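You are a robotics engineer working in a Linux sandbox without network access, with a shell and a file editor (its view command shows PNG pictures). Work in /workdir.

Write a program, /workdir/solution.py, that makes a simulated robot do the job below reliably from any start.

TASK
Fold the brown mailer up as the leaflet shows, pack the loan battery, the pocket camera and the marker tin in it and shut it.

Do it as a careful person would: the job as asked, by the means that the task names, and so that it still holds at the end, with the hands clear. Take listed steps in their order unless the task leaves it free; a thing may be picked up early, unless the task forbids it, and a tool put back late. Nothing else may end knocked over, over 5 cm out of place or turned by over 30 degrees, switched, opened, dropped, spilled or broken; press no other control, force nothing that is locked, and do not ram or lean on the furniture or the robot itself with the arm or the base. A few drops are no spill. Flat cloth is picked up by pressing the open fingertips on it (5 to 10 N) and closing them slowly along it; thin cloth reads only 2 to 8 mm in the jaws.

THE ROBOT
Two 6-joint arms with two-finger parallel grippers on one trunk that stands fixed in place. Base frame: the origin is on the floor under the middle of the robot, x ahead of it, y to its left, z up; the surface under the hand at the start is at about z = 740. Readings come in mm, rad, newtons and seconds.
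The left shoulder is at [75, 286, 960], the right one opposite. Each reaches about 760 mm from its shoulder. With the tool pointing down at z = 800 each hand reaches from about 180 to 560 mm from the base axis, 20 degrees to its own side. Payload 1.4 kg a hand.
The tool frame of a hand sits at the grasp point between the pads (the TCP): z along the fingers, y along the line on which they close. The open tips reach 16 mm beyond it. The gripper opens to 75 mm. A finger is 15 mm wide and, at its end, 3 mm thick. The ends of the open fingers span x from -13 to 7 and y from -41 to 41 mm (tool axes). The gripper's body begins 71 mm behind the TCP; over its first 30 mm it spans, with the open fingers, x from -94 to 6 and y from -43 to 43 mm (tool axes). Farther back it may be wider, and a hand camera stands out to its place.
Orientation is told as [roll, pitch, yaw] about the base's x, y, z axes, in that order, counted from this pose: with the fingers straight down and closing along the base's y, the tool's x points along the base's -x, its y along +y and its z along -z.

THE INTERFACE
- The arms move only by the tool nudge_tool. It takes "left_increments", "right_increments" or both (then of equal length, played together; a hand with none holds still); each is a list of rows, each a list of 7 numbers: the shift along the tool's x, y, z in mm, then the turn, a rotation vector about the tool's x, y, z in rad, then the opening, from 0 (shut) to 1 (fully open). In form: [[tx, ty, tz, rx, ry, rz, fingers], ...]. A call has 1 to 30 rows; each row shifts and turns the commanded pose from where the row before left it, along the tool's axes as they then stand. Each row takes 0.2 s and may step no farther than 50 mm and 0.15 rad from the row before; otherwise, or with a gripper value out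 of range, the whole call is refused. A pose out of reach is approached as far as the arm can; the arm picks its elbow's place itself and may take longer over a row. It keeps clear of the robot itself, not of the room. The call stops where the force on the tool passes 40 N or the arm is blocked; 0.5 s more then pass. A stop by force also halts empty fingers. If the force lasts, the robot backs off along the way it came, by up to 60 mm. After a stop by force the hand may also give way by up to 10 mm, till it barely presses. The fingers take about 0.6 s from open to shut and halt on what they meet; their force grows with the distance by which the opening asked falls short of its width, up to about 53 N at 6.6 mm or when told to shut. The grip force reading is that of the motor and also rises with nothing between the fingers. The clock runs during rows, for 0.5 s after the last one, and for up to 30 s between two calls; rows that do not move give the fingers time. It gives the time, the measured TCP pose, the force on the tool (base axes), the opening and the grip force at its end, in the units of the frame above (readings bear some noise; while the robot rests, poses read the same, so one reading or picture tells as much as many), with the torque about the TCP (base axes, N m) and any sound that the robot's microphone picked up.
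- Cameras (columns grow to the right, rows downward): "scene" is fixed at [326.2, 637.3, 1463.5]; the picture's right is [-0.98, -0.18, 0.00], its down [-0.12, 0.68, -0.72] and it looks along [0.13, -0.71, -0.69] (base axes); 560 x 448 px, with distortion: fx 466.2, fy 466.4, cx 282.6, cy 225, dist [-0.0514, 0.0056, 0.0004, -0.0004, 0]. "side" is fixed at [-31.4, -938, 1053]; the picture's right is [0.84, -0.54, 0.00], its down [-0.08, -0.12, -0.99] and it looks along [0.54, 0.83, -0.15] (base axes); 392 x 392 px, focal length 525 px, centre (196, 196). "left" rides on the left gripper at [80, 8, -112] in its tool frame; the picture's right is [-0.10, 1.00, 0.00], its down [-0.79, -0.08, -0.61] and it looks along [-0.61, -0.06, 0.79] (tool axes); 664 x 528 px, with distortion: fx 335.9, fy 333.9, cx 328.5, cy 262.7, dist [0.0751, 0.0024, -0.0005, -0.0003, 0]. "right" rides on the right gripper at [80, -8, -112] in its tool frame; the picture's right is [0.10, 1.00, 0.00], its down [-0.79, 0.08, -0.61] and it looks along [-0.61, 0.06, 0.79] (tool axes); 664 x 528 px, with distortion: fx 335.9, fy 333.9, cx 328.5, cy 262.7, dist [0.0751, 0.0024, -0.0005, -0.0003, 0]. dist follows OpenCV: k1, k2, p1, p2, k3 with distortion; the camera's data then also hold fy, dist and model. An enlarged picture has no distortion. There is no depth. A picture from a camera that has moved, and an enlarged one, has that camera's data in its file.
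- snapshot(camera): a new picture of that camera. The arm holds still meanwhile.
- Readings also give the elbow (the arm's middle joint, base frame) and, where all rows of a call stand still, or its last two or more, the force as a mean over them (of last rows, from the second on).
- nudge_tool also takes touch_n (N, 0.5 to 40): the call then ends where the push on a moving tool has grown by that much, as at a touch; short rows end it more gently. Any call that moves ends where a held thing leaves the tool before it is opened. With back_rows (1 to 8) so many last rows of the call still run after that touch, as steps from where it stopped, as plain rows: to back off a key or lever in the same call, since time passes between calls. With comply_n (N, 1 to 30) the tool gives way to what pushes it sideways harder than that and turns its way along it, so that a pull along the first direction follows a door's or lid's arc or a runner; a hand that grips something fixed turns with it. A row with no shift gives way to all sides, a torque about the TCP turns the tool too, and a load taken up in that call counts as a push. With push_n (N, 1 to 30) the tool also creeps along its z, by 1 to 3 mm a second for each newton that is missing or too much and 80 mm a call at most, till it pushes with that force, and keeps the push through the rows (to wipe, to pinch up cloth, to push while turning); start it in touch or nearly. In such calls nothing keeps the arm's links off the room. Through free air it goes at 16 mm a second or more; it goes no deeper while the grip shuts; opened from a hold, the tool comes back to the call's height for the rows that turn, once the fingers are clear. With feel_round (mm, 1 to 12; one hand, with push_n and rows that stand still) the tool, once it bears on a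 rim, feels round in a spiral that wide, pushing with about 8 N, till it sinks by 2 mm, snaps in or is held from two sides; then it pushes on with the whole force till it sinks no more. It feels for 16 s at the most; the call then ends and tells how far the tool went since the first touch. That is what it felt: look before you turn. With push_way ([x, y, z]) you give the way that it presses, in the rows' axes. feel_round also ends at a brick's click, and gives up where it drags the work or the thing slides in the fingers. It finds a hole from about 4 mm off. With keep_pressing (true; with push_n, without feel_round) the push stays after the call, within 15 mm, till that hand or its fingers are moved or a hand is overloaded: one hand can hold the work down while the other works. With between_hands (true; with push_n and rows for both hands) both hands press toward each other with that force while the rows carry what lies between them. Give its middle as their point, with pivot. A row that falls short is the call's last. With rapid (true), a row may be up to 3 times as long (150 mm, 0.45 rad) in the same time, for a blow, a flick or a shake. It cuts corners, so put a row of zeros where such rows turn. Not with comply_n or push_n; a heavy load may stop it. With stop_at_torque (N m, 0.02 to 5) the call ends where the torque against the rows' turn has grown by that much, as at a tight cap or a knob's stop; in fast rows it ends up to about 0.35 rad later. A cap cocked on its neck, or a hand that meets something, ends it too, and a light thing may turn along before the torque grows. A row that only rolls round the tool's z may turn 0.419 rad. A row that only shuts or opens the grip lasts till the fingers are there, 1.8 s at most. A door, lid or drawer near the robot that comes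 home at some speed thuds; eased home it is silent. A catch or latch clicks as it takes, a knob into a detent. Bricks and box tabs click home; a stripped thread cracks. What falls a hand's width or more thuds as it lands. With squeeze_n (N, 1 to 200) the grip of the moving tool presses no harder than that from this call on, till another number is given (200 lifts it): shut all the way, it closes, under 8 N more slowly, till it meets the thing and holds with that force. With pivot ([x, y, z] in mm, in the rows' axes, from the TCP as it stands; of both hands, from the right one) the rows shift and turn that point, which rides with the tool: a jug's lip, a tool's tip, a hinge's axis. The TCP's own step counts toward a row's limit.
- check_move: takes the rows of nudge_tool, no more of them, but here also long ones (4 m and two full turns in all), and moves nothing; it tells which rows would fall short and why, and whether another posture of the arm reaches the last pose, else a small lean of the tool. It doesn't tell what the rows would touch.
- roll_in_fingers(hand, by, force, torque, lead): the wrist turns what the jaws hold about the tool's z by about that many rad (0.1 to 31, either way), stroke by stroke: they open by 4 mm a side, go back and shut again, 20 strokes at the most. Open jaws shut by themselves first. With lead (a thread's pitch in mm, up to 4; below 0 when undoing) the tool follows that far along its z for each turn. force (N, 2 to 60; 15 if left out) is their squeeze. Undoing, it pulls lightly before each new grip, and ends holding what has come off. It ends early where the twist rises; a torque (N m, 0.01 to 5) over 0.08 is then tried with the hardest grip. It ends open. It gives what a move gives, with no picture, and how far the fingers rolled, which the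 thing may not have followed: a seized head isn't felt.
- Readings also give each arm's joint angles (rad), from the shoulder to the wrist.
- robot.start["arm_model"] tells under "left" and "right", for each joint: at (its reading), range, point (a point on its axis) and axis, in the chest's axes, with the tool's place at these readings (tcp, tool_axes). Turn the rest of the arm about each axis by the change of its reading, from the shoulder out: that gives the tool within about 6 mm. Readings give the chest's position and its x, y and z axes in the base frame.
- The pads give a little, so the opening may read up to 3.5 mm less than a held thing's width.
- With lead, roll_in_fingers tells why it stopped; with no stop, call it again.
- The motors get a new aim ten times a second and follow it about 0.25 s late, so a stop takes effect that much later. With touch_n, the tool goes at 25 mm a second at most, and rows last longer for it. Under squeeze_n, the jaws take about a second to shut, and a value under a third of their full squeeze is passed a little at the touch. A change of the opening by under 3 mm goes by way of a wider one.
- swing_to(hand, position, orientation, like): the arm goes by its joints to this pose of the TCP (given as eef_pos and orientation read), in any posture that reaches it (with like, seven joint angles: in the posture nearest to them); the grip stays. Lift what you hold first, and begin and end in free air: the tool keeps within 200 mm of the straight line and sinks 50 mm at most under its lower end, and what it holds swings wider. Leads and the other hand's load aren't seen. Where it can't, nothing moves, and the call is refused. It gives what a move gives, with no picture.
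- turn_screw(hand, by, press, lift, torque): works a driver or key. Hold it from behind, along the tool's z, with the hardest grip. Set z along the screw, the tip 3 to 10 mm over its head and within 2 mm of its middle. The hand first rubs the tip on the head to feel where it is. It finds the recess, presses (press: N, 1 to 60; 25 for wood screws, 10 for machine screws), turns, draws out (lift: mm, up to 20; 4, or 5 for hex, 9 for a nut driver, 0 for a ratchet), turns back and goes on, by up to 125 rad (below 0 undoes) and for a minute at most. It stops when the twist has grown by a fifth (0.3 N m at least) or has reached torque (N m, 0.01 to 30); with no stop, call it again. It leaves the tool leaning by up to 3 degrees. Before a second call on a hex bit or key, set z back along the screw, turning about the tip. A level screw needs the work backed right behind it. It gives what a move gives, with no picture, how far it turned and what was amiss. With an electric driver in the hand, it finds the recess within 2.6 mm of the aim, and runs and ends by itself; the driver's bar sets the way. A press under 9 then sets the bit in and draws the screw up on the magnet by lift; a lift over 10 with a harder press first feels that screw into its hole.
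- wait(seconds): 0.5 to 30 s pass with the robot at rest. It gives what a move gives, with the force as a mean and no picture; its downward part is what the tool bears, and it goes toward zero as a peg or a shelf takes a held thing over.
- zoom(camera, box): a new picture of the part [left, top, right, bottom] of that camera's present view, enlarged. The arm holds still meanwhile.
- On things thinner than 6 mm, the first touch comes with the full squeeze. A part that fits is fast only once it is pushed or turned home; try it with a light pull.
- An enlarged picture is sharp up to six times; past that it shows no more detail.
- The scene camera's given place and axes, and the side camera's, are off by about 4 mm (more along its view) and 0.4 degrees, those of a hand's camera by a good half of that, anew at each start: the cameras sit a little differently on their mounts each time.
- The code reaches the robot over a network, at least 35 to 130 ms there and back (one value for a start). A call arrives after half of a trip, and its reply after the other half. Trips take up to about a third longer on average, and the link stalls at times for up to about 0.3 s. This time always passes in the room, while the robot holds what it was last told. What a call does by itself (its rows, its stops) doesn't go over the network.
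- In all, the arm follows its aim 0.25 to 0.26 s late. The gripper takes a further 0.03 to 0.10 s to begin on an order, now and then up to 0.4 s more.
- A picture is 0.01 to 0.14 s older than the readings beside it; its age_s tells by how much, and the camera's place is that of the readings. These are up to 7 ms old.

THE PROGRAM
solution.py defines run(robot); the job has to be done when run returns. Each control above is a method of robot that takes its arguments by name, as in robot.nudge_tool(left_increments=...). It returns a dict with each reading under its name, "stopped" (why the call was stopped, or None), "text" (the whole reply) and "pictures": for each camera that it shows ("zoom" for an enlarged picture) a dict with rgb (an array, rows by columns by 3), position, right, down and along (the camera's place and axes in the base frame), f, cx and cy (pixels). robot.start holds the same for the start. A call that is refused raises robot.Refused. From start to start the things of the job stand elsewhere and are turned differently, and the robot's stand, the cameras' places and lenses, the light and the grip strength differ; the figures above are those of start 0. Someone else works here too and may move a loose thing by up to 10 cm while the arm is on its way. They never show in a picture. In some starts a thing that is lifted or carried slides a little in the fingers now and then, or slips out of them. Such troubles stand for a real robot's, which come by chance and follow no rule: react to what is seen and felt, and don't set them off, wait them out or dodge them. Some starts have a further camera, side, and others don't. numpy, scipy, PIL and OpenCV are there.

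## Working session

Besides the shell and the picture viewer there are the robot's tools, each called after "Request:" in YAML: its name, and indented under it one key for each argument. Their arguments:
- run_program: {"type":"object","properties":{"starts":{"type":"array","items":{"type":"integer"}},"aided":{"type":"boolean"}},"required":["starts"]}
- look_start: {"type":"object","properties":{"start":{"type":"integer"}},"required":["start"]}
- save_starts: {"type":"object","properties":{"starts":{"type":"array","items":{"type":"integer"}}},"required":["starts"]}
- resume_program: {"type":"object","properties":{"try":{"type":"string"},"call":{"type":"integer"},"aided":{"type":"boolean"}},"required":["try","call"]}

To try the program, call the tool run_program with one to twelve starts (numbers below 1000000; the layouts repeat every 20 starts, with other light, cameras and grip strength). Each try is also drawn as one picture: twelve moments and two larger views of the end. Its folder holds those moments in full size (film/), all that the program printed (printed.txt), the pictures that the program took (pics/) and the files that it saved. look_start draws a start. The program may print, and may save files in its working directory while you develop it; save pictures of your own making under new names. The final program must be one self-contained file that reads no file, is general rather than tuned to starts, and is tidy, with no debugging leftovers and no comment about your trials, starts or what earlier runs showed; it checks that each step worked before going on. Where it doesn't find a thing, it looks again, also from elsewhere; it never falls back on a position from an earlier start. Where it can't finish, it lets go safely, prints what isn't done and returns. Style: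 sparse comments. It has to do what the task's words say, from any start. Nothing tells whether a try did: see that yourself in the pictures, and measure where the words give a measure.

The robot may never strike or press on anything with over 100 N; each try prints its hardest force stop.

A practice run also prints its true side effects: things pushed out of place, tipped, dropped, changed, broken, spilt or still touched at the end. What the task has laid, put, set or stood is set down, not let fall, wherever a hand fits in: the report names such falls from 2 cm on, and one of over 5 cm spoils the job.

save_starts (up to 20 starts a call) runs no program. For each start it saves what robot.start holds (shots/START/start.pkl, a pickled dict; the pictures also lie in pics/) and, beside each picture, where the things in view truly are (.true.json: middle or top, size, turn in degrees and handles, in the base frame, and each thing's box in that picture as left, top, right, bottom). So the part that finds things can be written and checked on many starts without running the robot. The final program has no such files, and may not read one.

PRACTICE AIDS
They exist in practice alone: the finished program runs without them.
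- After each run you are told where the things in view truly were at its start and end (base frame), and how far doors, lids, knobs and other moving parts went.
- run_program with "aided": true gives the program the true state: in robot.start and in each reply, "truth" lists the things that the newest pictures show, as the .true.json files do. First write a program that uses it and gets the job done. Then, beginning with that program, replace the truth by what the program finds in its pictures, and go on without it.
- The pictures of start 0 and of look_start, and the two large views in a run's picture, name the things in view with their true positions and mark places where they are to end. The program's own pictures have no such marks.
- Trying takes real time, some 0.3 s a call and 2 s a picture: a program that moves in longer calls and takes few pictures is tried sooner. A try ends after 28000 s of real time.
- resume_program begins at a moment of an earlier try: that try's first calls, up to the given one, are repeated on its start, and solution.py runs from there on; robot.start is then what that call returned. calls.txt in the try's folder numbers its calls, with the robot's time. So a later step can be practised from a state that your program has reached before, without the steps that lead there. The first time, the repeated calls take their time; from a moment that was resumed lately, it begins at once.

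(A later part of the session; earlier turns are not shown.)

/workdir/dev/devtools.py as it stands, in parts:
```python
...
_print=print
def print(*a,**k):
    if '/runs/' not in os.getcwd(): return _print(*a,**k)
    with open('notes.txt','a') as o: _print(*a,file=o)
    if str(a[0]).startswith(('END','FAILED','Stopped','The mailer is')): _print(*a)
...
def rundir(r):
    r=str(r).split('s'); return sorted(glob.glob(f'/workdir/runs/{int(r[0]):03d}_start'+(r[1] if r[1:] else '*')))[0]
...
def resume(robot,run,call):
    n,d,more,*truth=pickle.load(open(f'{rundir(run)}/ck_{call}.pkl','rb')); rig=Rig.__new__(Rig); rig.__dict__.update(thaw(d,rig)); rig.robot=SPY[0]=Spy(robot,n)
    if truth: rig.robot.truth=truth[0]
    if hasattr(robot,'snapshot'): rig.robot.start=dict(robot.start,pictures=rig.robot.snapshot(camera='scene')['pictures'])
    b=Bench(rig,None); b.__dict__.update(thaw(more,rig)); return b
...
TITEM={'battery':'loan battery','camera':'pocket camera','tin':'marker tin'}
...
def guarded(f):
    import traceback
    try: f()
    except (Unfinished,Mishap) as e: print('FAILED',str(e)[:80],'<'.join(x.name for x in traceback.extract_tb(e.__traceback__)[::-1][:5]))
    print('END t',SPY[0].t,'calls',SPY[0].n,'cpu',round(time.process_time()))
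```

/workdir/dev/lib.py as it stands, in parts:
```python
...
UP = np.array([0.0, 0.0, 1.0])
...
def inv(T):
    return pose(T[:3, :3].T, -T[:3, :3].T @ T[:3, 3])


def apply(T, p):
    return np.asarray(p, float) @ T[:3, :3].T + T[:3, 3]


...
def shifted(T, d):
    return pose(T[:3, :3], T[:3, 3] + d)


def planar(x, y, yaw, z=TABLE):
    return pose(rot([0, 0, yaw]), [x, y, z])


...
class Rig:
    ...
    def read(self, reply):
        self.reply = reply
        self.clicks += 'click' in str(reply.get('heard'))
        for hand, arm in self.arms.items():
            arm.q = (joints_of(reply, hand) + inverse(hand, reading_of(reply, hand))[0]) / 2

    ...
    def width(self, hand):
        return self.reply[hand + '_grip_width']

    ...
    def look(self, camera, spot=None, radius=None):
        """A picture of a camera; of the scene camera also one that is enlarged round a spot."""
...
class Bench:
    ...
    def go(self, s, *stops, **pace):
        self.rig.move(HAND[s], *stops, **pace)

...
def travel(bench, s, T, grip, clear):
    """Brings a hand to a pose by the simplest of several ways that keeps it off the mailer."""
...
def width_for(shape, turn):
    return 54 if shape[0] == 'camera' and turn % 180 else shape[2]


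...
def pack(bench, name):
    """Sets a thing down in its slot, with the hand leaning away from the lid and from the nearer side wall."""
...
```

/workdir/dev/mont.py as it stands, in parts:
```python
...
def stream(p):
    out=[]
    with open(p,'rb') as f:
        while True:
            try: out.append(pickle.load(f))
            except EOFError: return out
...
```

```bash
cd /workdir/dev; cat h_items.py
```

```text
# ---------------------------------------------------------------- seeing the three things
# A thing's frame: origin on the table under its middle (the camera's: of its body), x along its length or its lens.

# Its shapes are (kind, length, width, height): as it stands at first, and as it may lie after a fall.

THINGS = {'battery': (('battery', 70, 40, 26), ('battery', 70, 26, 40)),
          'camera': (('camera', 36, 36, 28), ('camera', 36, 28, 36)),
          'tin': (('tin', 46, 46, 24), ('bare tin', 46, 46, 24), ('wheel', 46, 24, 46))}
CIRCLE = np.array([[*way(a), 0] for a in range(0, 360, 15)])


def footprint(shape):
    kind, length, width, _ = shape
    if 'tin' in kind:
        return CIRCLE[::3] * width / 2
    body = [[x * length / 2, y * width / 2, 0] for x in (-1, 0, 1) for y in (-1, 0, 1)]
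    return np.array(body + [[36, -11, 0], [36, 11, 0]] * (kind == 'camera'))


def yellowness(rgb):
    red, blue = tints(rgb)
    return np.clip((-blue - 0.4) / 0.4, 0, 1) * (red > -0.1) * (red < 0.36) * (rgb[..., 1] > 35)


def is_red(rgb):
    red, blue = tints(rgb)
    return (red > 0.42) & (abs(blue + 0.07) < 0.2) & (rgb[..., 0] > 60)


def is_grey(rgb, least=45):
    red, blue = tints(rgb)
    return (red > -0.26) & (red < 0.12) & (abs(blue + 0.02) < 0.13) & (rgb[..., 1] > least)


def is_black(rgb, white):
    return np.clip((0.5 - rgb.max(-1) / white) / 0.12, 0, 1) * (tints(rgb)[0] > -0.28)


def likeness(view, shape, tries, reach):
    """How well the shape fits the picture at each (x, y, yaw), from 0 to 1; its edges may be off by the reach."""
    kind, length, width, height = shape
    turns, at = Rotation.from_euler('z', -tries[:, 2:]).as_matrix(), np.column_stack([tries[:, :2], np.full(len(tries), TABLE)])
    toward = ((view.place[:3, 3] - at)[:, None] * turns[:, :2]).sum(2) / (view.place[2, 3] - TABLE)

    def colours(points):
        return view.colours(view.project(at[:, None] + np.array(points, float) @ turns))

    def on_wheel(radius, angles, offsets):
        angle, y = np.transpose(list(itertools.product(np.radians(angles), offsets)))
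        angle = angle + np.arctan(toward[:, :1]) * np.where(radius > 23, 1, 0.5)
        return is_grey(colours(np.stack([radius * np.sin(angle), y + 0 * angle, 23 + radius * np.cos(angle)], 2)), 70)
    if kind == 'wheel':
        inner, outer = (on_wheel(23, range(-30, 31, 10), (-y, y)) for y in (12 - reach, 12.5 + reach))
        return (inner & ~outer).mean(1) * (1 - on_wheel(24 + reach, (-90, 90), (-6, 0, 6)).mean(1))
    rim, out = (CIRCLE * width / 2, CIRCLE) if 'tin' in kind else edge_samples(np.array(symmetric([(length / 2, -width / 2),
                                                                                                    (length / 2, width / 2)])), 5)
    if kind == 'battery':
        facing = ((view.place[:3, 3] - at[:, None] - rim @ turns) * (out @ turns)).sum(2) > 0
        rim = rim + np.where(facing, 0, height)[..., None] * UP
        inner, outer = (yellowness(colours(rim + k * out)) for k in (-min(reach, 2.5), reach))
        return np.sqrt(np.clip(inner - outer, 0, 1).mean(1))
    inner, outer = (colours(rim + height * UP + k * reach * out) for k in (-1, 1))
    step = np.log(inner / outer)
    edge = np.minimum(1, abs(step.mean(2)) / 0.25 + step.std(2) / 0.05) * is_grey(inner, 50)
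    top = colours(np.vstack([CIRCLE[::3] * r for r in (4, 8, 12)]) + height * UP)
    if 'tin' in kind:
        return edge.mean(1) * (np.minimum(1, is_red(top).mean(1) / 0.4) if kind == 'tin' else is_grey(top, 60).mean(1))
    light, axis = np.median(top[..., 1], 1)[:, None], height / 2 + 10
    barrel = np.array([(x, y, axis - abs(y) / 3) for x in (24, 28, 32) for y in (-6, 0, 6)])
    lens, *others = (is_black(colours(barrel @ rot(k * np.pi / 2 * UP).T), light).mean(1) for k in range(4))
    stray = np.max(np.array(others) * (np.array([toward[:, 1], -toward[:, 0], -toward[:, 1]]) < 0.15), 0)
    beyond = is_black(colours([(54, y, axis) for y in (-6, 0, 6)]), light).mean(1)
    edge *= ((step.mean(2) > 0) | ~is_grey(outer)) * (1 - yellowness(outer))
    return edge.mean(1) * is_grey(top, 85).mean(1) * (0.5 + 0.5 * lens) * (1 - 0.18 * beyond) * (1 - 0.15 * stray)


def fit_thing(view, shape, place):
    """The thing's place near a guess, and how well it fits there."""
    x = vec(*place[:2, 3], yaw_of(place))
    steps = np.stack(np.meshgrid(range(-2, 3), range(-2, 3), [0] if 'tin' in shape[0] else range(-2, 3)), -1).reshape(-1, 3)
    for size, reach in ((3, 4), (1.5, 2.5), (0.8, 1.6)):
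        tries = x + steps * size * [1, 1, 0.03]
        scores = likeness(view, shape, tries, reach)
        x = np.average(tries, 0, np.exp((scores - scores.max()) / 0.03))
    return planar(*x), likeness(view, shape, x[None], 2.5)[0]


def find_shape(view, shape, allowed):
    """The best place for a shape among the allowed cells of the grid, and how well it fits."""
    kind, rgb = shape[0], from_above(view, shape[3])
    if kind == 'battery':
        likely = share_of(yellowness(rgb) > 0.8, 55) > 0.15
    elif kind == 'tin':
        likely = share_of(is_red(rgb), 18) > 0.3
    else:
        likely = (share_of(is_grey(rgb, 70), 20) > 0.7) & ((share_of(rgb.max(2) < 75, 70) > 0.02) | (kind != 'camera'))
        likely &= share_of(yellowness(rgb) > 0.8, 48) < 0.12
    spots = GRID[::2, ::2][likely & allowed][:, :2]
    if not len(spots):
        return np.eye(4), 0.0
    yaws = np.radians([0] if 'tin' in kind else np.arange(0, 360, 15) if kind == 'camera' else np.arange(0, 180, 10))
    scores = np.array([likeness(view, shape, np.column_stack([spots, np.full(len(spots), yaw)]), 4) for yaw in yaws])
    fits = []
    for _ in range(3):
        i, j = np.unravel_index(scores.argmax(), scores.shape)
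        fits.append(fit_thing(view, shape, planar(*spots[j], yaws[i])))
        scores[:, np.linalg.norm(spots - spots[j], axis=1) < 12] = 0
    return max(fits, key=lambda fit: fit[1])


def share_of(mask, size):
    return cv2.blur(np.float32(mask), (int(size / GRID_STEP),) * 2)[::2, ::2]


def find_thing(bench, view, name, near=None, least=0.72):
    """The thing's place, how well it fits, and its shape; or None. Off the mat it is only looked for near a given spot."""
    cells, ground = GRID[::2, ::2], from_above(view)
    allowed = (share_of(is_mat(ground) | is_card(ground), 100) > 0.12) & (share_of(bench.table.open, 50) > 0.05)
    if near is not None:
        allowed |= np.linalg.norm(cells[..., :2] - near[:2], axis=2) < 125
    allowed &= np.linalg.norm(cells - view.place[:3, 3], axis=2) < 2.1 * (view.place[2, 3] - TABLE)
    allowed &= cells[..., 0] > bench.table.edge + 10
    fits = []
    for i, shape in enumerate(THINGS[name] if name in bench.fallen else THINGS[name][:1]):
        place, share = find_shape(view, shape, allowed)
        fits.append((place, share - 0.03 * (i > 0), shape))
        for other in set(bench.things) - {name}:
            allowed &= np.linalg.norm(cells - bench.things[other][:3, 3], axis=2) > 32
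    best = max(fits, key=lambda fit: fit[1])
    return best if best[1] > least else None


# ---------------------------------------------------------------- handling the things

PACKING_LEAN = 33
HAND_BULK = np.array([*itertools.product((6, -19, -44, -69, -94), (-43, 0, 43), (-71, -90)),
                      *itertools.product((-75, -14), (-25, 25), (-115, -145, -175, -205, -240)),
                      *itertools.product((68, 106), (-24, 24), (-102, -138)), (15, 0, -120), (42, 0, -120)], float)


def hand_points(T, width):
    fingers = FINGERS[::5] + np.sign(FINGERS[::5, 1:2]) * [0, width / 2, 0]
    return apply(T, np.vstack([fingers, fingers * [1, -1, 1], HAND_BULK]))


def raised_card(bench):
    frames = stacked(bench.place, bench.angles)[EDGE_PANEL[::2]]
    card = np.einsum('nij,nj->ni', frames[:, :3, :3], EDGE_POINTS[::2]) + frames[:, :3, 3]
    return np.vstack([card[card[:, 2] > TABLE + 12], [[0, 0, 0]]])


def room(bench, s, T, width, ignore=None):
    """What a hand has to spare at a pose and above it, as a share of what it should have: in reach, from robot, mailer and things."""
    reach = min(bench.rig[HAND[s]].solve(shifted(T, z * UP))[1] / 0.3 for z in (0, 60))
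    if reach < 0:
        return reach
    P = hand_points(T, width)
    if bench.table.beyond(P):
        return -1.0
    others = [apply(place, footprint(bench.shapes[name]) + z * UP) for name, place in bench.things.items() if name != ignore for z in (12, bench.shapes[name][3])]
    card = cdist(np.vstack([P + z * UP for z in (0, 40, 80)]), raised_card(bench)).min()
    return min(reach, (P[:, 0].min() - 175) / 25, (card - 16) / 16, (cdist(P, np.vstack([*others, [[0, 0, 0]]])).min() - 8) / 12)


def beside(bench, s):
    return bench.tip(s, (235, -10, 140), (10, 30, 0))


def travel(bench, s, T, grip, clear):
    """Brings a hand to a pose by the simplest of several ways that keeps it off the mailer."""
    rig, hand, card = bench.rig, HAND[s], raised_card(bench)

    def spare(X):
        return min(cdist(hand_points(X, 75), card).min(), 20 + 300 * rig[hand].solve(X)[1])

    def rank(route):
        height, *stops = route
        poses = []
        for A, B in zip([rig[hand].target] + stops, stops):
            up, down = raised(A, height), raised(B, height)
            poses += between(A, up, 25) + [row[0] for row in rig.sweep(hand, down, start=up)] + between(down, B, 25)
        return min(enough, *map(spare, poses))
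    enough = min(32, spare(rig[hand].target) - 3, spare(T) - 3)
    height, *stops = max(((clear, T), (clear, beside(bench, s), T), (clear + 70, T), (clear + 70, beside(bench, s), T), (clear + 150, T)), key=rank)
    if height > clear or len(stops) > 1:
        note('detour', height, len(stops))
    for stop in stops:
        bench.bring(s, stop, grip, 0, height)


def grasp_pose(place, turn, lean, tilt=0.0):
    R = place[:3, :3] @ rot([0, 0, np.radians(turn)]) @ rot([np.radians(tilt), 0, 0]) @ leaning(0, lean)
    return pose(R, place[:3, 3] + (15 + 6 * abs(way(lean)[1])) * UP - R @ [0, 0, 9])


def grasps(bench, name, place, packing):
    """The ways to grasp a thing there, best first, as (room, side, turn, lean)."""
    kind, found = bench.shapes[name][0], []
    turns = range(0, 360, 20 if 'tin' in kind else 90 if kind == 'camera' and not packing else 180)
    for s, hand in HAND.items():
        across = max(0, s * place[1, 3])
        for turn in turns if across < 130 else ():
            aside = abs(wrap(yaw_of(place) + np.radians(turn - heading_to(hand, place[:3, 3]))))
            for lean in (PACKING_LEAN,) if packing else (PACKING_LEAN, 20, 6, 41, 49, -10, -25):
                if aside < 2.1 and distance_to(hand, place[:3, 3]) < 720:
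                    spare = room(bench, s, grasp_pose(place, turn, lean), opening_for(bench.shapes[name], turn), name)
                    rank = min(spare, 1) - 0.1 * aside - abs(lean - 28) / 100 - across / 200 - 0.5 * (name == 'camera' and turn % 180 > 0)
                    found.append((rank, spare, s, turn, lean))
    return [grasp[1:] for grasp in sorted(found, reverse=True) if grasp[1] > 0.1]


def width_for(shape, turn):
    return 54 if shape[0] == 'camera' and turn % 180 else shape[2]


def opening_for(shape, turn):
    return min(75, width_for(shape, turn) + 24)


def gripped(shape, place, turn):
    """The spot of a thing that comes between the fingers."""
    return place @ pose(p=[9 * (width_for(shape, turn) == 54), 0, 0])


def go_round(bench, s, grip=None):
    """Takes a hand to the side of the mailer, if its lid is up."""
    if bench.angles['back'] > 45 and gap(bench.rig[HAND[s]].target, parked(HAND[s]))[0] > 20:
        travel(bench, s, beside(bench, s), grip, 110)


def look_at(bench, spot, distance):
    """A picture of a spot by the hand that is nearer to it; None if it cannot get there."""
    s = 1 if spot[1] < bench.place[1, 3] else -1
    for ahead, farther, twist, lean in itertools.product((0, 70, 130), (0, 50, 110), (0, -45, 45, -85, 85), (-15, 5, 25)):
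        T = viewpoint(bench.rig, HAND[s], vec(spot[0] + ahead, spot[1], TABLE), distance + farther + ahead, lean, twist)
        if T is not None and room(bench, s, T, 75) > 0.4:
            if bench.reached(s)[0] < 150:
                go_round(bench, s)
            travel(bench, s, T, 1.0, 100)
            return bench.rig.look(HAND[s])
    return None


def locate(bench, name):
    """Finds a thing with a hand camera: where it was, else where the scene camera shows it, else all over the mat."""
    table, last = bench.table, bench.things.pop(name)[:3, 3] if name in bench.things else None

    def spots():
        if last is not None:
            yield last, 220
            yield last, 330
        found = find_thing(bench, bench.rig.look('scene', vec(table.edge + 220, table.middle, TABLE), 380), name, last)
        if found is not None:
            yield found[0][:3, 3], 220
        for y in (table.right + 70, table.left - 70, table.middle):
            for x in (90, 260, 420):
                yield vec(table.edge + x, y), 330
    for least in (0.72, 0.55):
        for spot, distance in spots():
            for again in range(3):
                view = look_at(bench, spot, distance)
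                found = None if view is None else find_thing(bench, view, name, last, least)
                if found is None:
                    break
                off = np.linalg.norm(found[0][:2, 3] - spot[:2])
                if off < 10 or found[1] > 0.84 and (off < 45 or again):
                    bench.things[name], _, bench.shapes[name] = found
                    return
                spot, distance = found[0][:3, 3], 220 + 50 * (off < 45)
        bench.fallen.add(name)
    raise Unfinished('the ' + name + ' was not found')


def take(bench, name, s, turn, lean):
    """Grasps and lifts a thing, if it is still where it was seen."""
    rig, hand, place = bench.rig, HAND[s], bench.things[name]
    T = grasp_pose(gripped(bench.shapes[name], place, turn), turn, lean)
    travel(bench, s, shifted(T, 45 * UP), opening_for(bench.shapes[name], turn) / 75, 80)
    now, share = fit_thing(rig.look(hand), bench.shapes[name], place)
    note('hover', name, round(share, 2), difference(inv(place) @ now)[[0, 1, 5]] * [1, 1, 57])
    if share < 0.45 or gap(now, place)[0] > 9:
        raise Mishap('it has moved')
    bench.go(s, T, step=10)
    rig.grasp(hand, 30)
    bench.go(s, shifted(T, 14 * UP), step=7)
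    check_hold(bench, name, s, turn)


def check_hold(bench, name, s, turn):
    note('width', name, bench.rig.width(HAND[s]))
    if abs(bench.rig.width(HAND[s]) + 1.5 - width_for(bench.shapes[name], turn)) > 5:
        raise Mishap('it is not in the fingers')


def put(bench, name, s, turn, T, spare, above):
    travel(bench, s, shifted(T, above * UP), None, 72)
    check_hold(bench, name, s, turn)
    bench.go(s, shifted(T, 10 * UP), shifted(T, -2 * UP), step=7)
    note('put', name, bench.rig[HAND[s]].pose[:3, 3] - T[:3, 3])
    if gap(T, bench.rig[HAND[s]].pose)[0] > 14:
        bench.go(s, shifted(T, above * UP))
        raise Mishap('something is in the way')
    bench.go(s, min(1.0, (width_for(bench.shapes[name], turn) + 2 * spare) / 75))
    bench.go(s, shifted(T, (above + 15) * UP), step=12)


def carry(bench, name, grasp, place, into_box=False, tilt=0.0):
    """Takes a thing to a place; where that fails with the thing in the hand, it is put back."""
    s, turn, lean = grasp
    bench.rig.dropped = None
    try:
        take(bench, name, s, turn, lean)
        if into_box:
            go_round(bench, s)
        put(bench, name, s, turn, grasp_pose(gripped(bench.shapes[name], place, turn), turn, lean, tilt), *((2.2, 62) if into_box else (7, 35)))
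    except Mishap:
        if bench.rig[HAND[s]].grip == 0 and bench.rig.width(HAND[s]) > 15:
            T = grasp_pose(gripped(bench.shapes[name], bench.things[name], turn), turn, lean)
            if gap(T, bench.rig[HAND[s]].target)[0] > 30:
                if into_box:
                    go_round(bench, s)
                travel(bench, s, shifted(T, 35 * UP), None, 72)
            bench.go(s, T, 1.0, step=8)
        if bench.rig.dropped is not None:
            bench.things[name] = planar(*bench.rig.dropped[:2, 3], 0)
            bench.fallen.add(name)
        raise
    bench.things[name] = place


# ---------------------------------------------------------------- making room

class Table:
    """The mat, and how far each spot of it is from anything else."""

    def __init__(self, views, blank):
        covered = cv2.dilate(blank_mask(blank, GRID.shape[:2], GRID[0, 0, :2], GRID_STEP), np.ones((11, 11), np.uint8)) > 0
        mat = np.any([is_mat(from_above(view)) for view in views], 0) | covered
        _, labels, stats, _ = cv2.connectedComponentsWithStats(cv2.morphologyEx(np.uint8(mat), cv2.MORPH_OPEN, np.ones((7, 7), np.uint8)))
        mat = labels == 1 + stats[1:, 4].argmax()
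        x, y = GRID[..., 0], GRID[..., 1]
        bare = mat & ~covered
        self.edge = x[bare.sum(1) > 25, 0].min() - 12
        self.right, self.left = y[0, bare.sum(0) > 25][[0, -1]]
        self.middle = (self.right + self.left) / 2
        near = (x > self.edge) & (x < self.edge + 395) & (y > self.right - 12) & (y < self.left + 45)
        self.clearance = cv2.distanceTransform(np.uint8((near | mat) & (x > self.edge)), cv2.DIST_L2, 3) * GRID_STEP
        disc = cv2.getStructuringElement(cv2.MORPH_ELLIPSE, (int(110 / GRID_STEP) | 1,) * 2)
        self.open = cv2.morphologyEx(np.uint8(near | mat), cv2.MORPH_CLOSE, disc) > 0

    def spare(self, points):
        return self.clearance[cells_of(points)]

    def beyond(self, points):
        """Whether any point lies where the leaflet stands; it leans back."""
        ground = points - np.outer(points[:, 2] - TABLE, [0.4, 0, 0])
        far = (ground[:, 0] > self.edge + 395) & (ground[:, 1] > self.right + 30) & (ground[:, 1] < self.left - 30)
        return not self.open[cells_of(ground[far])].all()


def cells_of(points):
    rows, columns = np.moveaxis(np.int32((points[..., :2] - GRID[0, 0, :2]) / GRID_STEP), -1, 0)
    return np.clip(rows, 0, len(GRID) - 1), np.clip(columns, 0, GRID.shape[1] - 1)


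# Where the blank lies and the hands pass low, as (u, u, v, v) in the mailer frame, with +u on the leading side.
BLANK_ZONES = ((-204, 204, -52, 52), (-141, 141, -103, 103), (-132, 132, 103, 200), (-84, 84, 200, 249))
BACK_ZONES = BLANK_ZONES + ((-266, 238, -60, 60), (100, 305, 122, 238), (130, 215, 60, 122))
SIDE_ZONES = ((-266, 376, -76, 26), (-266, 238, -76, 60), (-238, 232, -76, 100), (-212, 212, -103, 152), (215, 320, -190, -130),
              (-95, 95, -130, -103))


def outside(points, zones):
    """How far points lie outside all zones, each given as (mailer place, leading side, rectangles)."""
    least = np.full(points.shape[:-1], np.inf)
    for place, s, boxes in zones:
        u, v, _ = np.moveaxis(apply(inv(place), points), -1, 0)
        for u0, u1, v0, v1 in boxes:
            du, dv = np.maximum(u0 - s * u, s * u - u1), np.maximum(v0 - v, v - v1)
            least = np.minimum(least, np.minimum(np.maximum(du, dv), 0) + np.hypot(np.maximum(du, 0), np.maximum(dv, 0)))
    return least


def find_spot(bench, name, grasp, zones, wishes):
    """Where a hand can set a thing down outside the zones, best also outside the wished ones, and pick it up for packing."""
    s, turn, lean = grasp
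    hand, spots = HAND[s], GRID[::4, ::4].reshape(-1, 3)
    spots = spots[(bench.table.spare(spots) > 30) & (abs(distance_to(hand, spots.T) - 420) < 240) & (s * spots[:, 1] < 60)]
    spots = spots[outside(spots, zones) > 20]
    others = [place[:3, 3] for other, place in bench.things.items() if other != name]
    apart = cdist(spots, others + [np.zeros(3)]).min(1)
    options = []
    for aside in (0, -30, 30, -60, 60):
        yaws = np.radians(heading_to(hand, spots.T) + aside - turn)
        points = spots[:, None] + np.einsum('nij,kj->nki', Rotation.from_euler('z', yaws[:, None]).as_matrix(), footprint(bench.shapes[name]))
        far = np.clip((spots[:, 0] - bench.table.edge - 330) / 3, 0, 15)
        spare = np.minimum(outside(points, zones), bench.table.spare(points) - 6 - far[:, None]).min(1)
        rank = np.minimum(spare, 15) + np.clip(outside(points, wishes).min(1), -10, 15) - abs(aside) / 30
        rank -= np.linalg.norm(spots - bench.things[name][:3, 3], axis=1) / 150
        rank -= np.clip(100 - apart, 0, None) / 2 + np.clip(300 - spots[:, 0], 0, None) / 6
        free = (spare > 2) & (apart > 78)
        options += [(r, *spot[:2], yaw) for r, spot, yaw in zip(rank[free], spots[free], yaws[free])]
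    for _, *where in sorted(options, reverse=True)[:900]:
        place = planar(*where)
        if room(bench, s, grasp_pose(gripped(bench.shapes[name], place, turn), turn, lean), width_for(bench.shapes[name], turn) + 14, name) > 0.3:
            if grasps(bench, name, place, True):
                return place
    return None


def move_aside(bench, name, zones, wishes=()):
    for _, *grasp in grasps(bench, name, bench.things[name], False)[:7]:
        place = find_spot(bench, name, grasp, zones, wishes)
        if place is not None:
            return carry(bench, name, grasp, place)
    draw_nearer(bench, name)


def draw_nearer(bench, name):
    """Hooks the shut fingers behind a thing that cannot be grasped where it is, and slides it to a better place."""
    place, shape, options = bench.things[name], bench.shapes[name], []
    others = [other[:3, 3] for key, other in bench.things.items() if key != name] + [np.zeros(3)]
    for (s, hand), aside, pull in itertools.product(HAND.items(), range(-90, 91, 30), (75, 130)):
        heading = heading_to(hand, place[:3, 3])
        along = -vec(*way(heading + aside), 0)
        track = place[:3, 3] + np.outer(np.linspace(25, pull, 5), along)
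        free = min(1, (bench.table.spare(track[-1]) - 20) / 20, (cdist(track, others).min() - 62) / 15, (cdist(track, raised_card(bench)).min() - 50) / 20)
        if free < 0 or s * place[1, 3] > 130:
            continue
        gain = bool(grasps(bench, name, shifted(place, pull * along), False)) + (distance_to(hand, place[:3, 3]) - distance_to(hand, track[-1])) / 250
        for lean, twist in ((15, 0), (30, 0), (45, 0), (45, -90), (45, 90), (55, -90), (55, 90)):
            R = leaning(heading, lean, twist)
            behind = 8 + 16 * np.tan(np.radians(lean)) - (footprint(shape) @ place[:3, :3].T @ along).min()
            T = pose(R, place[:3, 3] + 12 * UP - behind * along - R @ PAD)
            spare = min(free, *(room(bench, s, shifted(T, d * along), 0, name) for d in (0, pull + 15)))
            if spare > 0:
                options.append((gain + spare - abs(aside) / 120 - lean / 200 - pull / 300, len(options), s, T, along, pull))
    if not options:
        raise Mishap('there is no way to move it aside')
    *_, s, T, along, pull = max(options)
    note('draw nearer', name, s, along, pull)
    travel(bench, s, shifted(T, 40 * UP), 0.0, 80)
    bench.go(s, T, (shifted(T, 20 * along), 1.5 * along), shifted(T, (pull + 15) * along), step=8)
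    bench.go(s, (shifted(T, pull * along), FREE), shifted(T, pull * along + 60 * UP))
    bench.things[name] = shifted(place, (pull - 5) * along)


def clear_zones(bench, zones, wishes=()):
    """Moves the things out of the zones."""
    def in_the_way(name):
        return outside(apply(bench.things[name], footprint(bench.shapes[name])), zones).min() < 1
    if not any(in_the_way(name) for name in THINGS):
        return
    if bench.holds:
        bench.let_go()
    bench.park()
    for name in list(THINGS) * 4:
        if in_the_way(name):
            try:
                locate(bench, name)
                if in_the_way(name):
                    move_aside(bench, name, zones, wishes)
                    locate(bench, name)
            except Mishap as mishap:
                print('While trying to move the ' + name + ':', mishap)
                bench.let_go()
            for s in HAND:
                go_round(bench, s)
            bench.park()
    if any(in_the_way(name) for name in THINGS):
        raise Unfinished('could not make room for folding')
```

```bash
cd /workdir/dev; grep -E "table|STAGE|put |realign|FOUND (camera|tin)|drag|nearer" ../runs/074_start75/notes.txt | cut -c1-170 | head -50; ls ../runs/074_start75/ck_* | xargs -n1 basename | tr '\n' ' '; echo; sed -n '/STAGE shut/,$p' ../runs/074_start45/notes.txt | cut -c1-170 | head -64
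```

```text
   34 FOUND camera left [-6.2 13.4] -1 0.88  ITEMBAD
   40 FOUND camera right [ 2.5 -1.1] 0 1.0  
   43 FOUND camera right [2.9 1.2] 0 1.0  
   40 FOUND tin right [ 0.3 -2.7] 0 1.0  
   43 FOUND tin right [ 2.  -4.1] 0 1.0  
   44 STAGE lay the blank out 
   44 table 190.5 -200.0 422.5 -1 [346.5  25. ]
   49 drag (array([115. ,  75. ,   1.6]), array([-60. , -77. ,   1.6])) 0.35000000000000003 1.0 [[  5.3 -12.6  -0.5]
   61 drag (array([ 50. , 222. ,   1.6]), array([115. , -72. ,   1.6])) 0.5 0.9375 [[-10.2   9.1  -2.3]
   73 drag (array([-50. , 222. ,   1.6]), array([115. , -72. ,   1.6])) 0.65 1.0 [[ 13.6  -8.6  -0.7]
   83 FOUND tin right [ 1.7 -4.6] 0 1.0  
   90 put tin [-1.5 -1.4 -2.3]
   94 FOUND tin right [ 4.3 -4.7] 0 1.0  ITEMBAD
   100 drag (array([-115. ,   75. ,    1.6]), array([178. ,   0. ,   1.6])) 1.0 1.0 [[10.1 -3.6 -0.8]
   121 STAGE raise the back wall 
   192 STAGE make room at the sides 
   204 put battery [-2.5 -1.8 -1.6]
   212 FOUND camera right [-0.1 -2.2] -1 1.0  
   220 put camera [-1.1 -2.5 -2.3]
   225 FOUND camera right [ 0.6 -2.4] 0 0.93  
   227 STAGE raise the front wall and fold the ears in 
   227 realign 4 -73 3
   340 STAGE fold and lock the side walls 
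   406 STAGE pack the battery, the camera and the tin 
   421 put battery [-0.6  0.7 -0.3]
   435 FOUND camera right [-0.9 -2.3] -2 1.0  
   451 FOUND camera right [ 0.  -1.7] -2 1.0  
   467 FOUND camera right [-1.2 -2.3] -2 1.0  
   483 FOUND camera right [-0.8 -3. ] -2 1.0  
   499 FOUND camera right [-1.3 -2.6] -2 1.0  
ck_107.pkl ck_121.pkl ck_132.pkl ck_140.pkl ck_148.pkl ck_180.pkl ck_192.pkl ck_243.pkl ck_256.pkl ck_269.pkl ck_280.pkl ck_291.pkl ck_306.pkl ck_317.pkl ck_326.pkl ck_335.pkl ck_340.pkl ck_355.pkl ck_373.pkl ck_404.pkl ck_410.pkl ck_428.pkl ck_444.pkl ck_460.pkl ck_476.pkl ck_492.pkl ck_508.pkl ck_56.pkl ck_68.pkl ck_80.pkl 
   609 STAGE shut the lid 
   609 STEP fold the tuck flap
   613 pinched 1.0:   | 1,1,-1 tilt 0
   615 tuck over:  lid=-21 tuck=102 | -0,1,0 tilt 0
   621 support 345 53
  621 SEE lid=-6 | moved 0,2,0 | err -0.4,-1.8,0.2  0.2s t=1190 
   621 STEP fold the tuck flap
   625 pinched 0.0:  lid=-18 tuck=64 | -1,4,1 tilt 0
While trying to fold the tuck flap: the fingers missed the card
   632 support 585 60
  632 SEE tuck=59 | moved -1,4,1 | err -0.8,-1.9,0.4  0.2s t=1208 
   635 support 591 59
  635 SEE  | moved 1,2,-0 | err -0.7,-2.0,0.4  0.1s t=1208 
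   635 STEP tuck the flap in
   638 corner [ 93.5 -40.4  51.2]
   642 bent -2 68:  lid=-1 tuck=66 | 1,2,-0 tilt 0
   644 bent 6 73:  lid=10 tuck=71 | 1,2,-0 tilt 0
   646 bent 14 78:  B=92 lid=16 tuck=79 | 1,2,-0 tilt 0
   648 bent 30 90:  lid=33 tuck=87 | 1,2,-0 tilt 0
   650 bent 42 108:  lid=42 tuck=122 | 1,1,-1 tilt 0
   652 steered 42 [-4.4  0.   1.2] [0. 0. 0.] 31.0:  lid=39 tuck=125 | 2,-0,-1 tilt 0
   654 steered 48 [-4.5  0.  -1.4] [-3.1  0.   0.8] 31.0:  lid=44 | 2,-0,-1 tilt 0
   657 steered 54 [-3.7  0.  -3.9] [-6.3  0.  -0.2] 31.0:  lid=49 tuck=123 | 2,-0,-1 tilt 0
   659 steered 54 [-1.6  0.  -1.2] [-8.9  0.  -2.9] 31.1:   | 2,-0,-1 tilt 0
   661 steered 60 [-1.8  0.  -3.9] [-10.    0.   -3.7] 31.1:  lid=55 tuck=121 | 2,-0,-1 tilt 0
   663 steered 66 [-0.2  0.  -4.1] [-11.2   0.   -6.5] 31.1:  lid=62 | 2,-0,-1 tilt 0
   665 steered 72 [ 0.2  0.  -4.7] [-11.4   0.   -9.4] 30.7:  lid=67 tuck=119 | 2,-0,-1 tilt 0
   667 entered, opened:  tuck=100 | 2,-0,-1 tilt 0
   671 pressed:   | 2,-0,-1 tilt 0
   674 released:  lid=55 tuck=69 | 1,-1,-1 tilt 0
   679 gaps [np.float64(-0.5), np.float64(0.5)]
   684 support 455 96
  684 SEE lid=41 | moved 1,-1,-1 | err -0.2,-1.5,0.3  0.3s t=1300 
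   684 STEP open the lid again
   687 corner [ 93.4 -40.   49.9]
   691 lid back:  lid=-10 tuck=56 w+=88 | -4,20,-1 tilt 0
   697 support 368 50
  697 SEE lid=2 | moved -4,20,-1 | err -1.2,-0.5,0.7 lid:-3 tuck:+8 0.2s t=1330 TRACKBAD
   697 STEP fold the tuck flap
   697 realign -5 30 1
   712 support 499 113
  712 SEE  | moved -1,1,-0 | err -0.2,-2.0,0.8 lid:-3 tuck:+7 0.1s t=1356 
   720 pinched 1.0:  t-=87 i-=93 | -1,1,-1 tilt 0
   722 tuck over:  lid=-15 tuck=103 | -1,1,-1 tilt 0
   728 support 296 35
  728 SEE B=86 lid=5 tuck=58 | moved -1,2,-1 | err -0.5,-2.1,0.7 tuck:+6 0.1s t=1390 
   734 support 511 64
  734 SEE  | moved 1,2,-1 | err -0.4,-2.1,0.7 tuck:+6 0.1s t=1396 
   734 STEP tuck the flap in
   737 corner [ 93.3 -37.7  51.7]
   741 bent 6 68:  lid=10 tuck=69 | 0,2,-1 tilt 0
   743 bent 15 73:  lid=21 tuck=74 | 0,2,-1 tilt 0
   745 bent 15 78:  lid=26 | 0,2,-1 tilt 0
   747 bent 30 90:  B=88 lid=40 tuck=89 | 0,2,-1 tilt 0
   749 bent 42 108:  lid=51 tuck=106 | 0,2,-1 tilt 0
   751 steered 42 [0.8 0.  3.3] [0. 0. 0.] 31.1:  B=91 lid=45 tuck=118 | 0,2,-1 tilt 0
   753 steered 48 [-1.8  0.   0.8] [0.6 0.  2.3] 31.1:  lid=49 | 0,2,-1 tilt 0
   756 steered 54 [-1.4  0.  -0.5] [-0.7  0.   2.9] 31.2:  lid=54 tuck=116 | 0,2,-1 tilt 0
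   758 steered 60 [-1.   0.  -2.4] [-1.7  0.   2.6] 31.0:  lid=58 | 0,2,-1 tilt 0
   760 steered 66 [-1.   0.  -2.8] [-2.4  0.   0.9] 31.0:  lid=64 tuck=114 | 0,2,-1 tilt 0
   762 steered 72 [-0.5  0.  -2.5] [-3.1  0.  -1.1] 31.0:  lid=71 | 0,2,-1 tilt 0
   764 entered, opened:  F=83 lid=74 tuck=98 | 0,2,-1 tilt 0
   768 pressed:  lid=91 tuck=88 | 0,1,-1 tilt 0
   771 released:   | -1,2,-1 tilt 0
```

View /workdir/runs/074_start75/film.png

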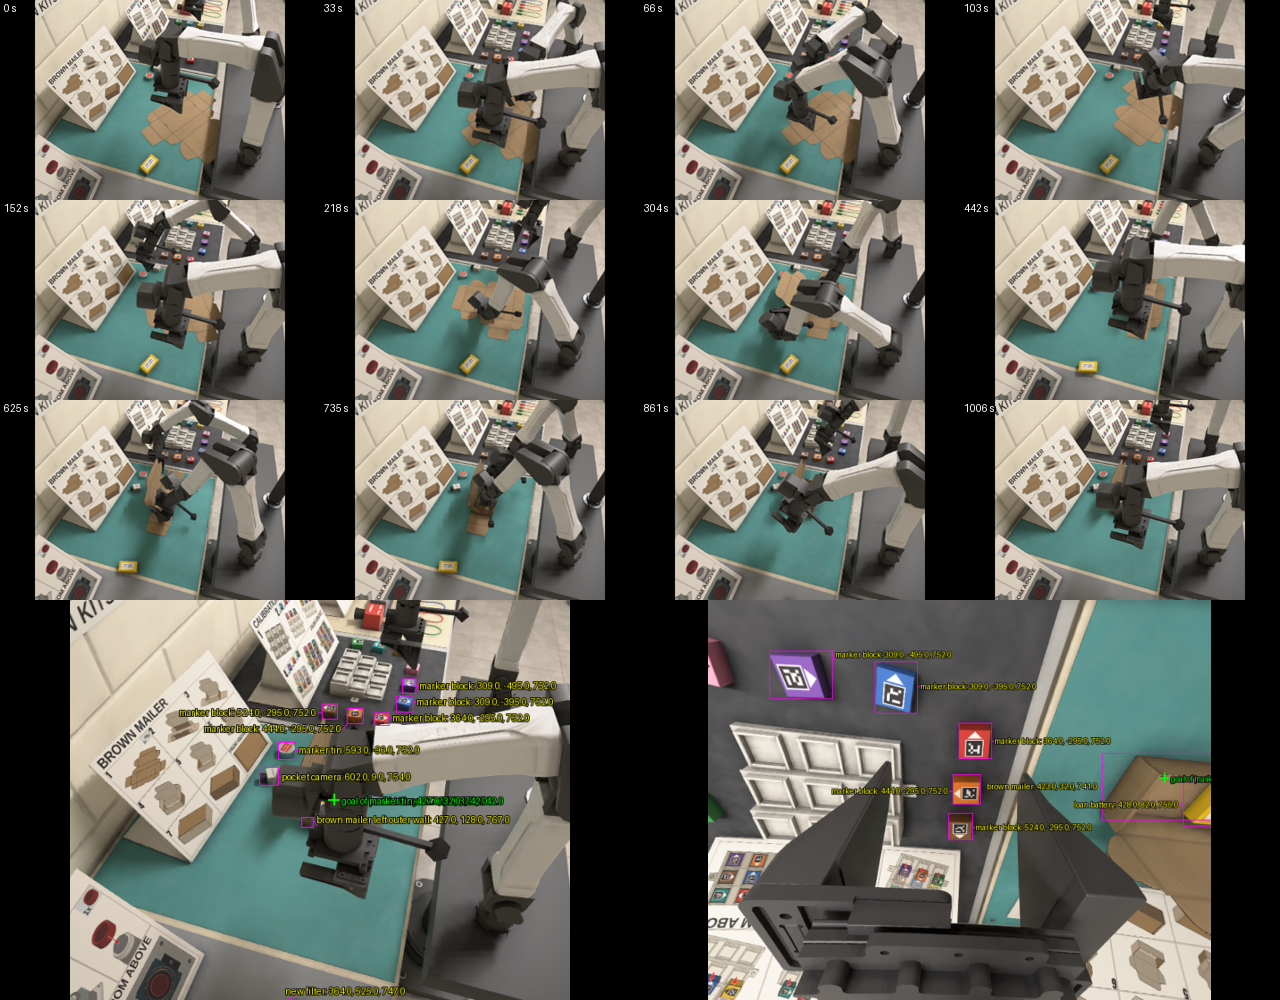

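```bash
cd /workdir/dev; python3 mont.py 74s45:665 74s45:667 74s45:671 74s45:656 2 1200 ; cat t31.py | head -20; cat off.py | head -30
```

```text
3
import sys; __name__='x'; exec(open('/workdir/dev/t17.py').read())
note=lambda *a:_print(*a)
Rig.play=lambda s,p,**o:[s[h].row(*r) for h in p for r in p[h][-1:]]; Rig.settle=lambda s,h:None
Rig.look=lambda s,h,*a:(h,s[h].target@s[h].mount)
ims=[]
for r in sys.argv[1:]:
    try: b=state(r)
    except Exception as e: _print(r,'no',e); continue
    out=f'{r} edge {b.table.edge:.0f}'
    im=np.uint8(np.dstack([b.table.open*120+(b.table.clearance>0)*100]*3)).copy()
    for name,P in b.things.items():
        cv2.circle(im,tuple(int(x) for x in cells_of(P[:3,3])[::-1]),8,(255,0,0),2)
        t0=time.time(); n=len(grasps(b,name,P,False)); old=Table.beyond; Table.beyond=lambda s,p:False; m=len(grasps(b,name,P,False)); Table.beyond=old
        v=look_at(b,P[:3,3],220); uv=None
        if v is not None:
            c=apply(inv(v[1]),P[:3,3]); uv=np.r_[c[:2]/c[2]*335+[328,263],c[2]].round()
        out+=f' | {name[:3]} {P[:2,3].round()} g{n}/{m} {uv}'+('' if b.table.open[cells_of(P[:3,3])] else ' CLOSED')
        if not n:
            try: draw_nearer(b,name); out+=f' drawn {b.things[name][:2,3].round()} g{len(grasps(b,name,b.things[name],False))}'
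            except Mishap as e: out+=' NOWAY'
import sys; sys.path.insert(0,'/workdir/dev')
exec(open('/workdir/dev/lib.py').read()); exec(open('/workdir/dev/devtools.py').read())
from mont import mont, stream, logs
class Fake:
    start={}; Refused=Exception
def calls(r): return stream(rundir(r)+'/calls.pk')
def views_of(r):
    meta={n:(p,g) for n,p,g in stream(rundir(r)+'/views.pk')}; L={l['n']:l for l in stream(rundir(r)+'/log.pk')}
    def get(n):
        l=L[n]; v=View(dict(l['pic'],rgb=cv2.imdecode(l['pic']['rgb'],1)),*meta[n]); v.camera=l['cam']; v.n=n; v.truth=l['truth']; return v
    get.all=L; return get
exec(open('/workdir/dev/geo.py').read())
```

View /workdir/pics/m.png

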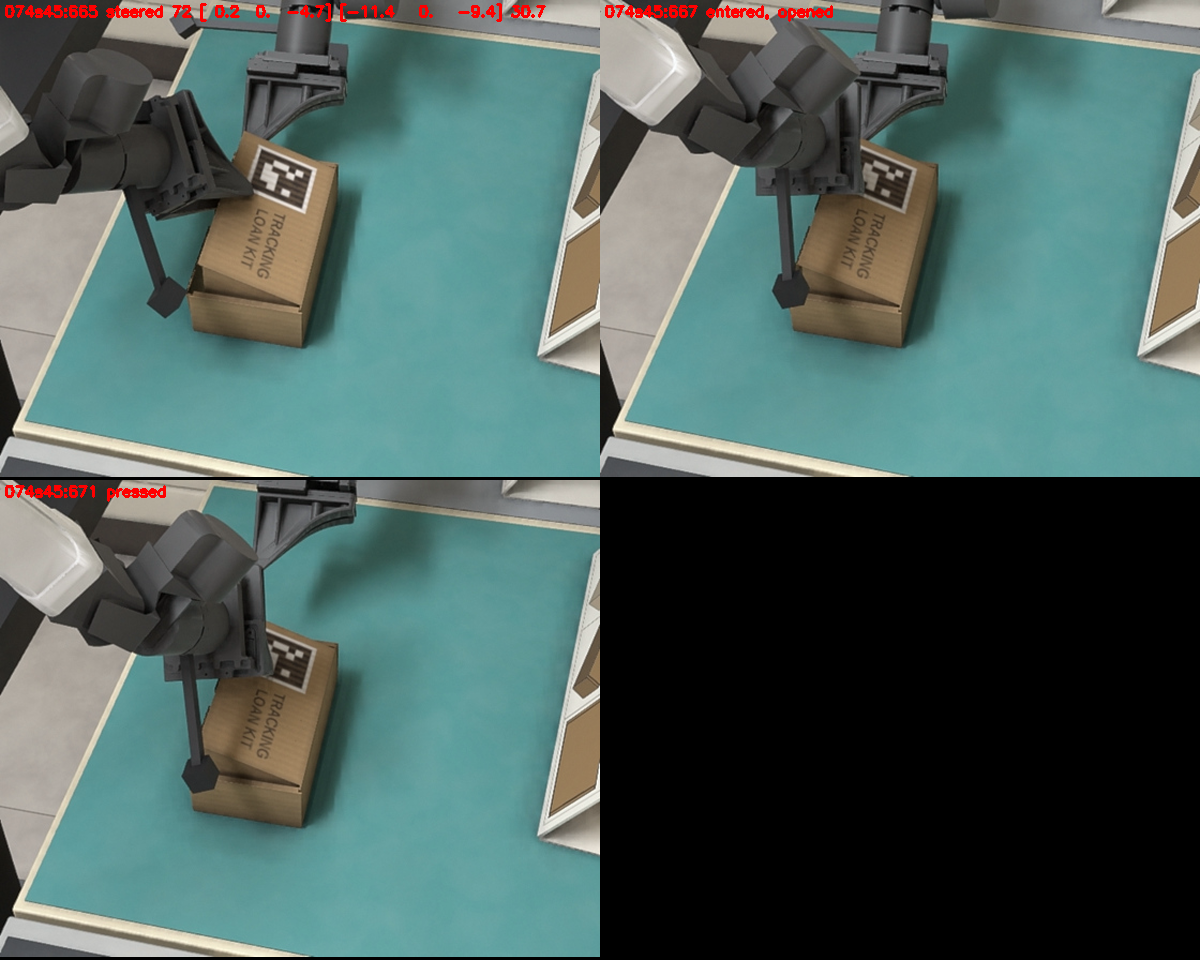

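```bash
cd /workdir/dev; cat > t38.py <<'EOF'
import sys; __name__='x'; exec(open('/workdir/dev/off.py').read())
for r in sys.argv[1:]:
    last={}; T=None; out=[]
    for l in stream(rundir(r)+'/log.pk'):
        tr={t['name']:t for t in l['truth'] or []}
        if 'brown mailer' in tr: t=tr['brown mailer']; T=planar(*t['centre'][:2],np.radians(t['yaw'])); y=t['yaw']
        else: continue
        for k,n in TITEM.items():
            if n in tr:
                p=apply(inv(T),tr[n]['centre']); a=(tr[n]['yaw']-y+45)%90-45
                if abs(p[0])<90 and abs(p[1])<50 and p[2]<25 and (k not in last or np.abs(last[k]-p).max()>1.9):
                    last[k]=p; out.append(f"{l['n']}:{k[:3]} {p[0]:.0f},{p[1]:.0f}"+(f",{a:.0f}" if k!='tin' else ''))
    _print(r,' | '.join(out))
EOF
python3 t38.py 74s40 74s41 74s43 74s44 74s45 74s47 74s49 74s54 74s48 74s50 74s56; sed -n '/STAGE pack/,/STAGE fold the wings/p' ../runs/074_start45/notes.txt | cut -c1-150 | grep -v support
```

```text
74s40 363:bat -49,1,-1 | 392:cam 51,3,0 | 410:bat -58,2,-5 | 410:cam 59,5,5 | 410:tin 3,6
74s41 384:bat -50,4,0 | 402:cam 50,6,1 | 420:bat -59,6,-3 | 420:cam 57,8,4 | 420:tin -0,7 | 482:bat -59,4,-4
74s43 390:bat -49,1,-1 | 408:cam 54,-12,-6 | 426:bat -57,3,-1 | 426:cam 66,-11,-3 | 426:tin 4,1 | 497:cam 62,-9,-6
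74s44 430:bat -50,0,1 | 448:bat -48,0,0 | 448:cam 52,-0,-1 | 466:bat -62,2,-4 | 466:cam 59,2,3 | 466:tin 1,5 | 540:bat -58,3,1
74s45 468:bat -51,4,0 | 486:cam 53,2,0 | 551:bat -53,4,-1 | 551:cam 65,5,10 | 551:tin 5,4 | 615:cam 67,5,10 | 674:cam 65,12,14
74s47 369:bat -50,-1,0 | 398:cam 52,1,1 | 416:bat -61,1,-1 | 416:cam 60,3,5 | 416:tin 3,8 | 524:cam 59,5,6
74s49 401:bat -50,-0,1 | 419:cam 52,1,0 | 453:cam 61,4,7 | 453:tin 4,7 | 468:bat -52,-0,0
74s54 372:bat -51,0,0 | 403:cam 51,-1,1 | 421:bat -60,0,1 | 421:cam 62,3,9 | 421:tin 0,4
74s48 396:bat -50,4,-1 | 418:bat -48,4,0 | 418:cam 54,-3,-5 | 484:bat -58,4,-4 | 484:tin 0,7 | 495:bat -56,5,-5 | 506:cam 56,-3,25
74s50 451:bat -50,1,0 | 469:cam 53,1,1 | 487:bat -57,2,-2 | 487:cam 56,1,1 | 487:tin 1,6 | 509:bat -56,0,-2 | 593:bat -56,2,-3 | 602:bat -56,0,-2
74s56 453:bat -50,-1,1 | 471:cam 54,4,1 | 500:bat -59,0,0 | 500:cam 61,6,3 | 500:tin 3,6
   448 STAGE pack the battery, the camera and the tin 
  452 SEE  | moved -0,1,-0 | err 0.1,-0.9,0.6  0.1s t=886 
   455 FOUND battery left [ 1.9 -3.9] 0 1.0  
   457 hover battery 1.0 [-0.   0.2 -0.2]
   460 width battery 39.7
   461 detour 142 1
   462 width battery 39.7
   463 put battery [ 0.2  0.8 -0.2]
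  470 SEE  | moved 1,1,-1 | err -0.9,-1.3,0.8  0.2s t=915 
   470 shows battery 26 10
   473 FOUND camera right [-0.9 -3.3] 1 1.0  
   475 hover camera 1.0 [-0.4  1.2 -0.4]
   478 width camera 35.5
   480 width camera 35.5
   481 put camera [-2.4  0.4 -0.9]
  488 SEE  | moved 1,2,0 | err -0.1,-1.0,0.4  0.2s t=944 
   488 shows camera 33 1
   489 detour 170 1
   491 MISSED tin right [311.1 147. ]
   491 detour 180 1
   494 MISSED tin right [315.1 151. ]
   495 FOUND tin scene [0.7 1.7] 0 1.0  
   496 detour 170 1
   498 MISSED tin right [312.3 143.9]
   498 detour 180 1
   501 FOUND tin right [-0.8  1. ] 0 0.83  
   501 detour 170 2
   504 MISSED tin right [313.  156.4]
   504 detour 180 1
   507 MISSED tin right [347.5 227.8]
   507 detour 100 2
   510 FOUND tin right [1.5 1.9] 0 1.0  
   512 MISSED tin right [312.8 154.6]
   521 MISSED tin left [532.9 283.8]
   524 MISSED tin left [266.4 243.7]
   525 detour 170 1
   527 FOUND tin left [1.7 3.6] 0 1.0  
   527 detour 180 1
   528 detour 170 1
   530 MISSED tin right [309.3 147.7]
   530 detour 180 1
   531 detour 170 1
   533 FOUND tin right [61.5  4.9] 0 0.61 ('wheel', 46, 24, 46) ITEMBAD
   533 detour 180 1
   534 detour 170 2
   537 FOUND tin right [2.5 1.8] 0 0.97  
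   539 hover tin 1.0 [-0.4 -0.1  0. ]
   542 width tin 44.4
   543 detour 142 1
   544 width tin 44.4
   545 put tin [-2.2 -2.6 -2.8]
  553 SEE  | moved 0,1,-0 | err -0.3,-1.3,0.5  0.1s t=1066 
   553 shows tin 24 5
   553 STAGE fold the wings 
```

```bash
cd /workdir/dev; ls ../runs/074_start40/ck_* | xargs -n1 basename | tr '\n' ' '; cat t17.py | head -12; cat > x15.py <<'EOF'
def items(b,tag):
    rig=b.rig; rig.look('right'); tr=rig.robot.truth; t=tr['brown mailer']; T=planar(*t['centre'][:2],np.radians(t['yaw'])); out=''
    for k,n in TITEM.items():
        p=apply(inv(T),tr[n]['centre']); out+=f" {k[:3]} {p} {(tr[n]['yaw']-t['yaw']+45)%90-45:.0f}"+('' if tr[n]['n']==rig.robot.n else '?')
    print('  ',rig.robot.n,tag,out,'w',rig.width('right'))
def put(bench, name, s, turn, T, spare, above):
    travel(bench, s, shifted(T, above * UP), None, 72); items(bench,'above')
    for z in (20,12,6,2,-2):
        bench.go(s, shifted(T, z * UP), step=7); items(bench,'z %d'%z)
    bench.go(s, min(1.0, (width_for(bench.shapes[name], turn) + 2 * spare) / 75)); items(bench,'open')
    bench.go(s, shifted(T, 10 * UP), step=12); items(bench,'up 10')
    bench.go(s, shifted(T, (above + 15) * UP), step=12); items(bench,'up')
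def run(robot):
    b=resume(robot,'74s40',CK)
    guarded(lambda:pack(b,'tin'))
EOF
grep -n "shows camera" ../runs/074_start40/notes.txt
```

```text
ck_109.pkl ck_120.pkl ck_128.pkl ck_136.pkl ck_168.pkl ck_180.pkl ck_193.pkl ck_206.pkl ck_217.pkl ck_228.pkl ck_243.pkl ck_254.pkl ck_263.pkl ck_272.pkl ck_277.pkl ck_292.pkl ck_310.pkl ck_341.pkl ck_347.pkl ck_365.pkl ck_394.pkl ck_412.pkl ck_426.pkl ck_437.pkl ck_443.pkl ck_457.pkl ck_468.pkl ck_480.pkl ck_486.pkl ck_539.pkl ck_74.pkl """planning state after set_up, from a run's pictures"""
exec(open('/workdir/dev/off.py').read()); DRY=True
import re
def state(r):
    g=views_of(r); txt=open(rundir(r)+'/notes.txt').read(); n=int(re.search(r'(\d+) table',txt).group(1))
    st=pickle.load(open('/workdir/shots/7/start.pkl','rb')); Fake.start=st; rig=Rig(Fake()); tr={}
    for h in HANDS: rig[h].aim=rig[h].q=rig[h].solve(parked(h))[0]
    views=[]
    for k in range(n-14,n+1):
        try: v=g(k)
        except Exception: continue
        views.append(v); tr.update({t['name']:t for t in v.truth})
149:   394 shows camera 33 2
```

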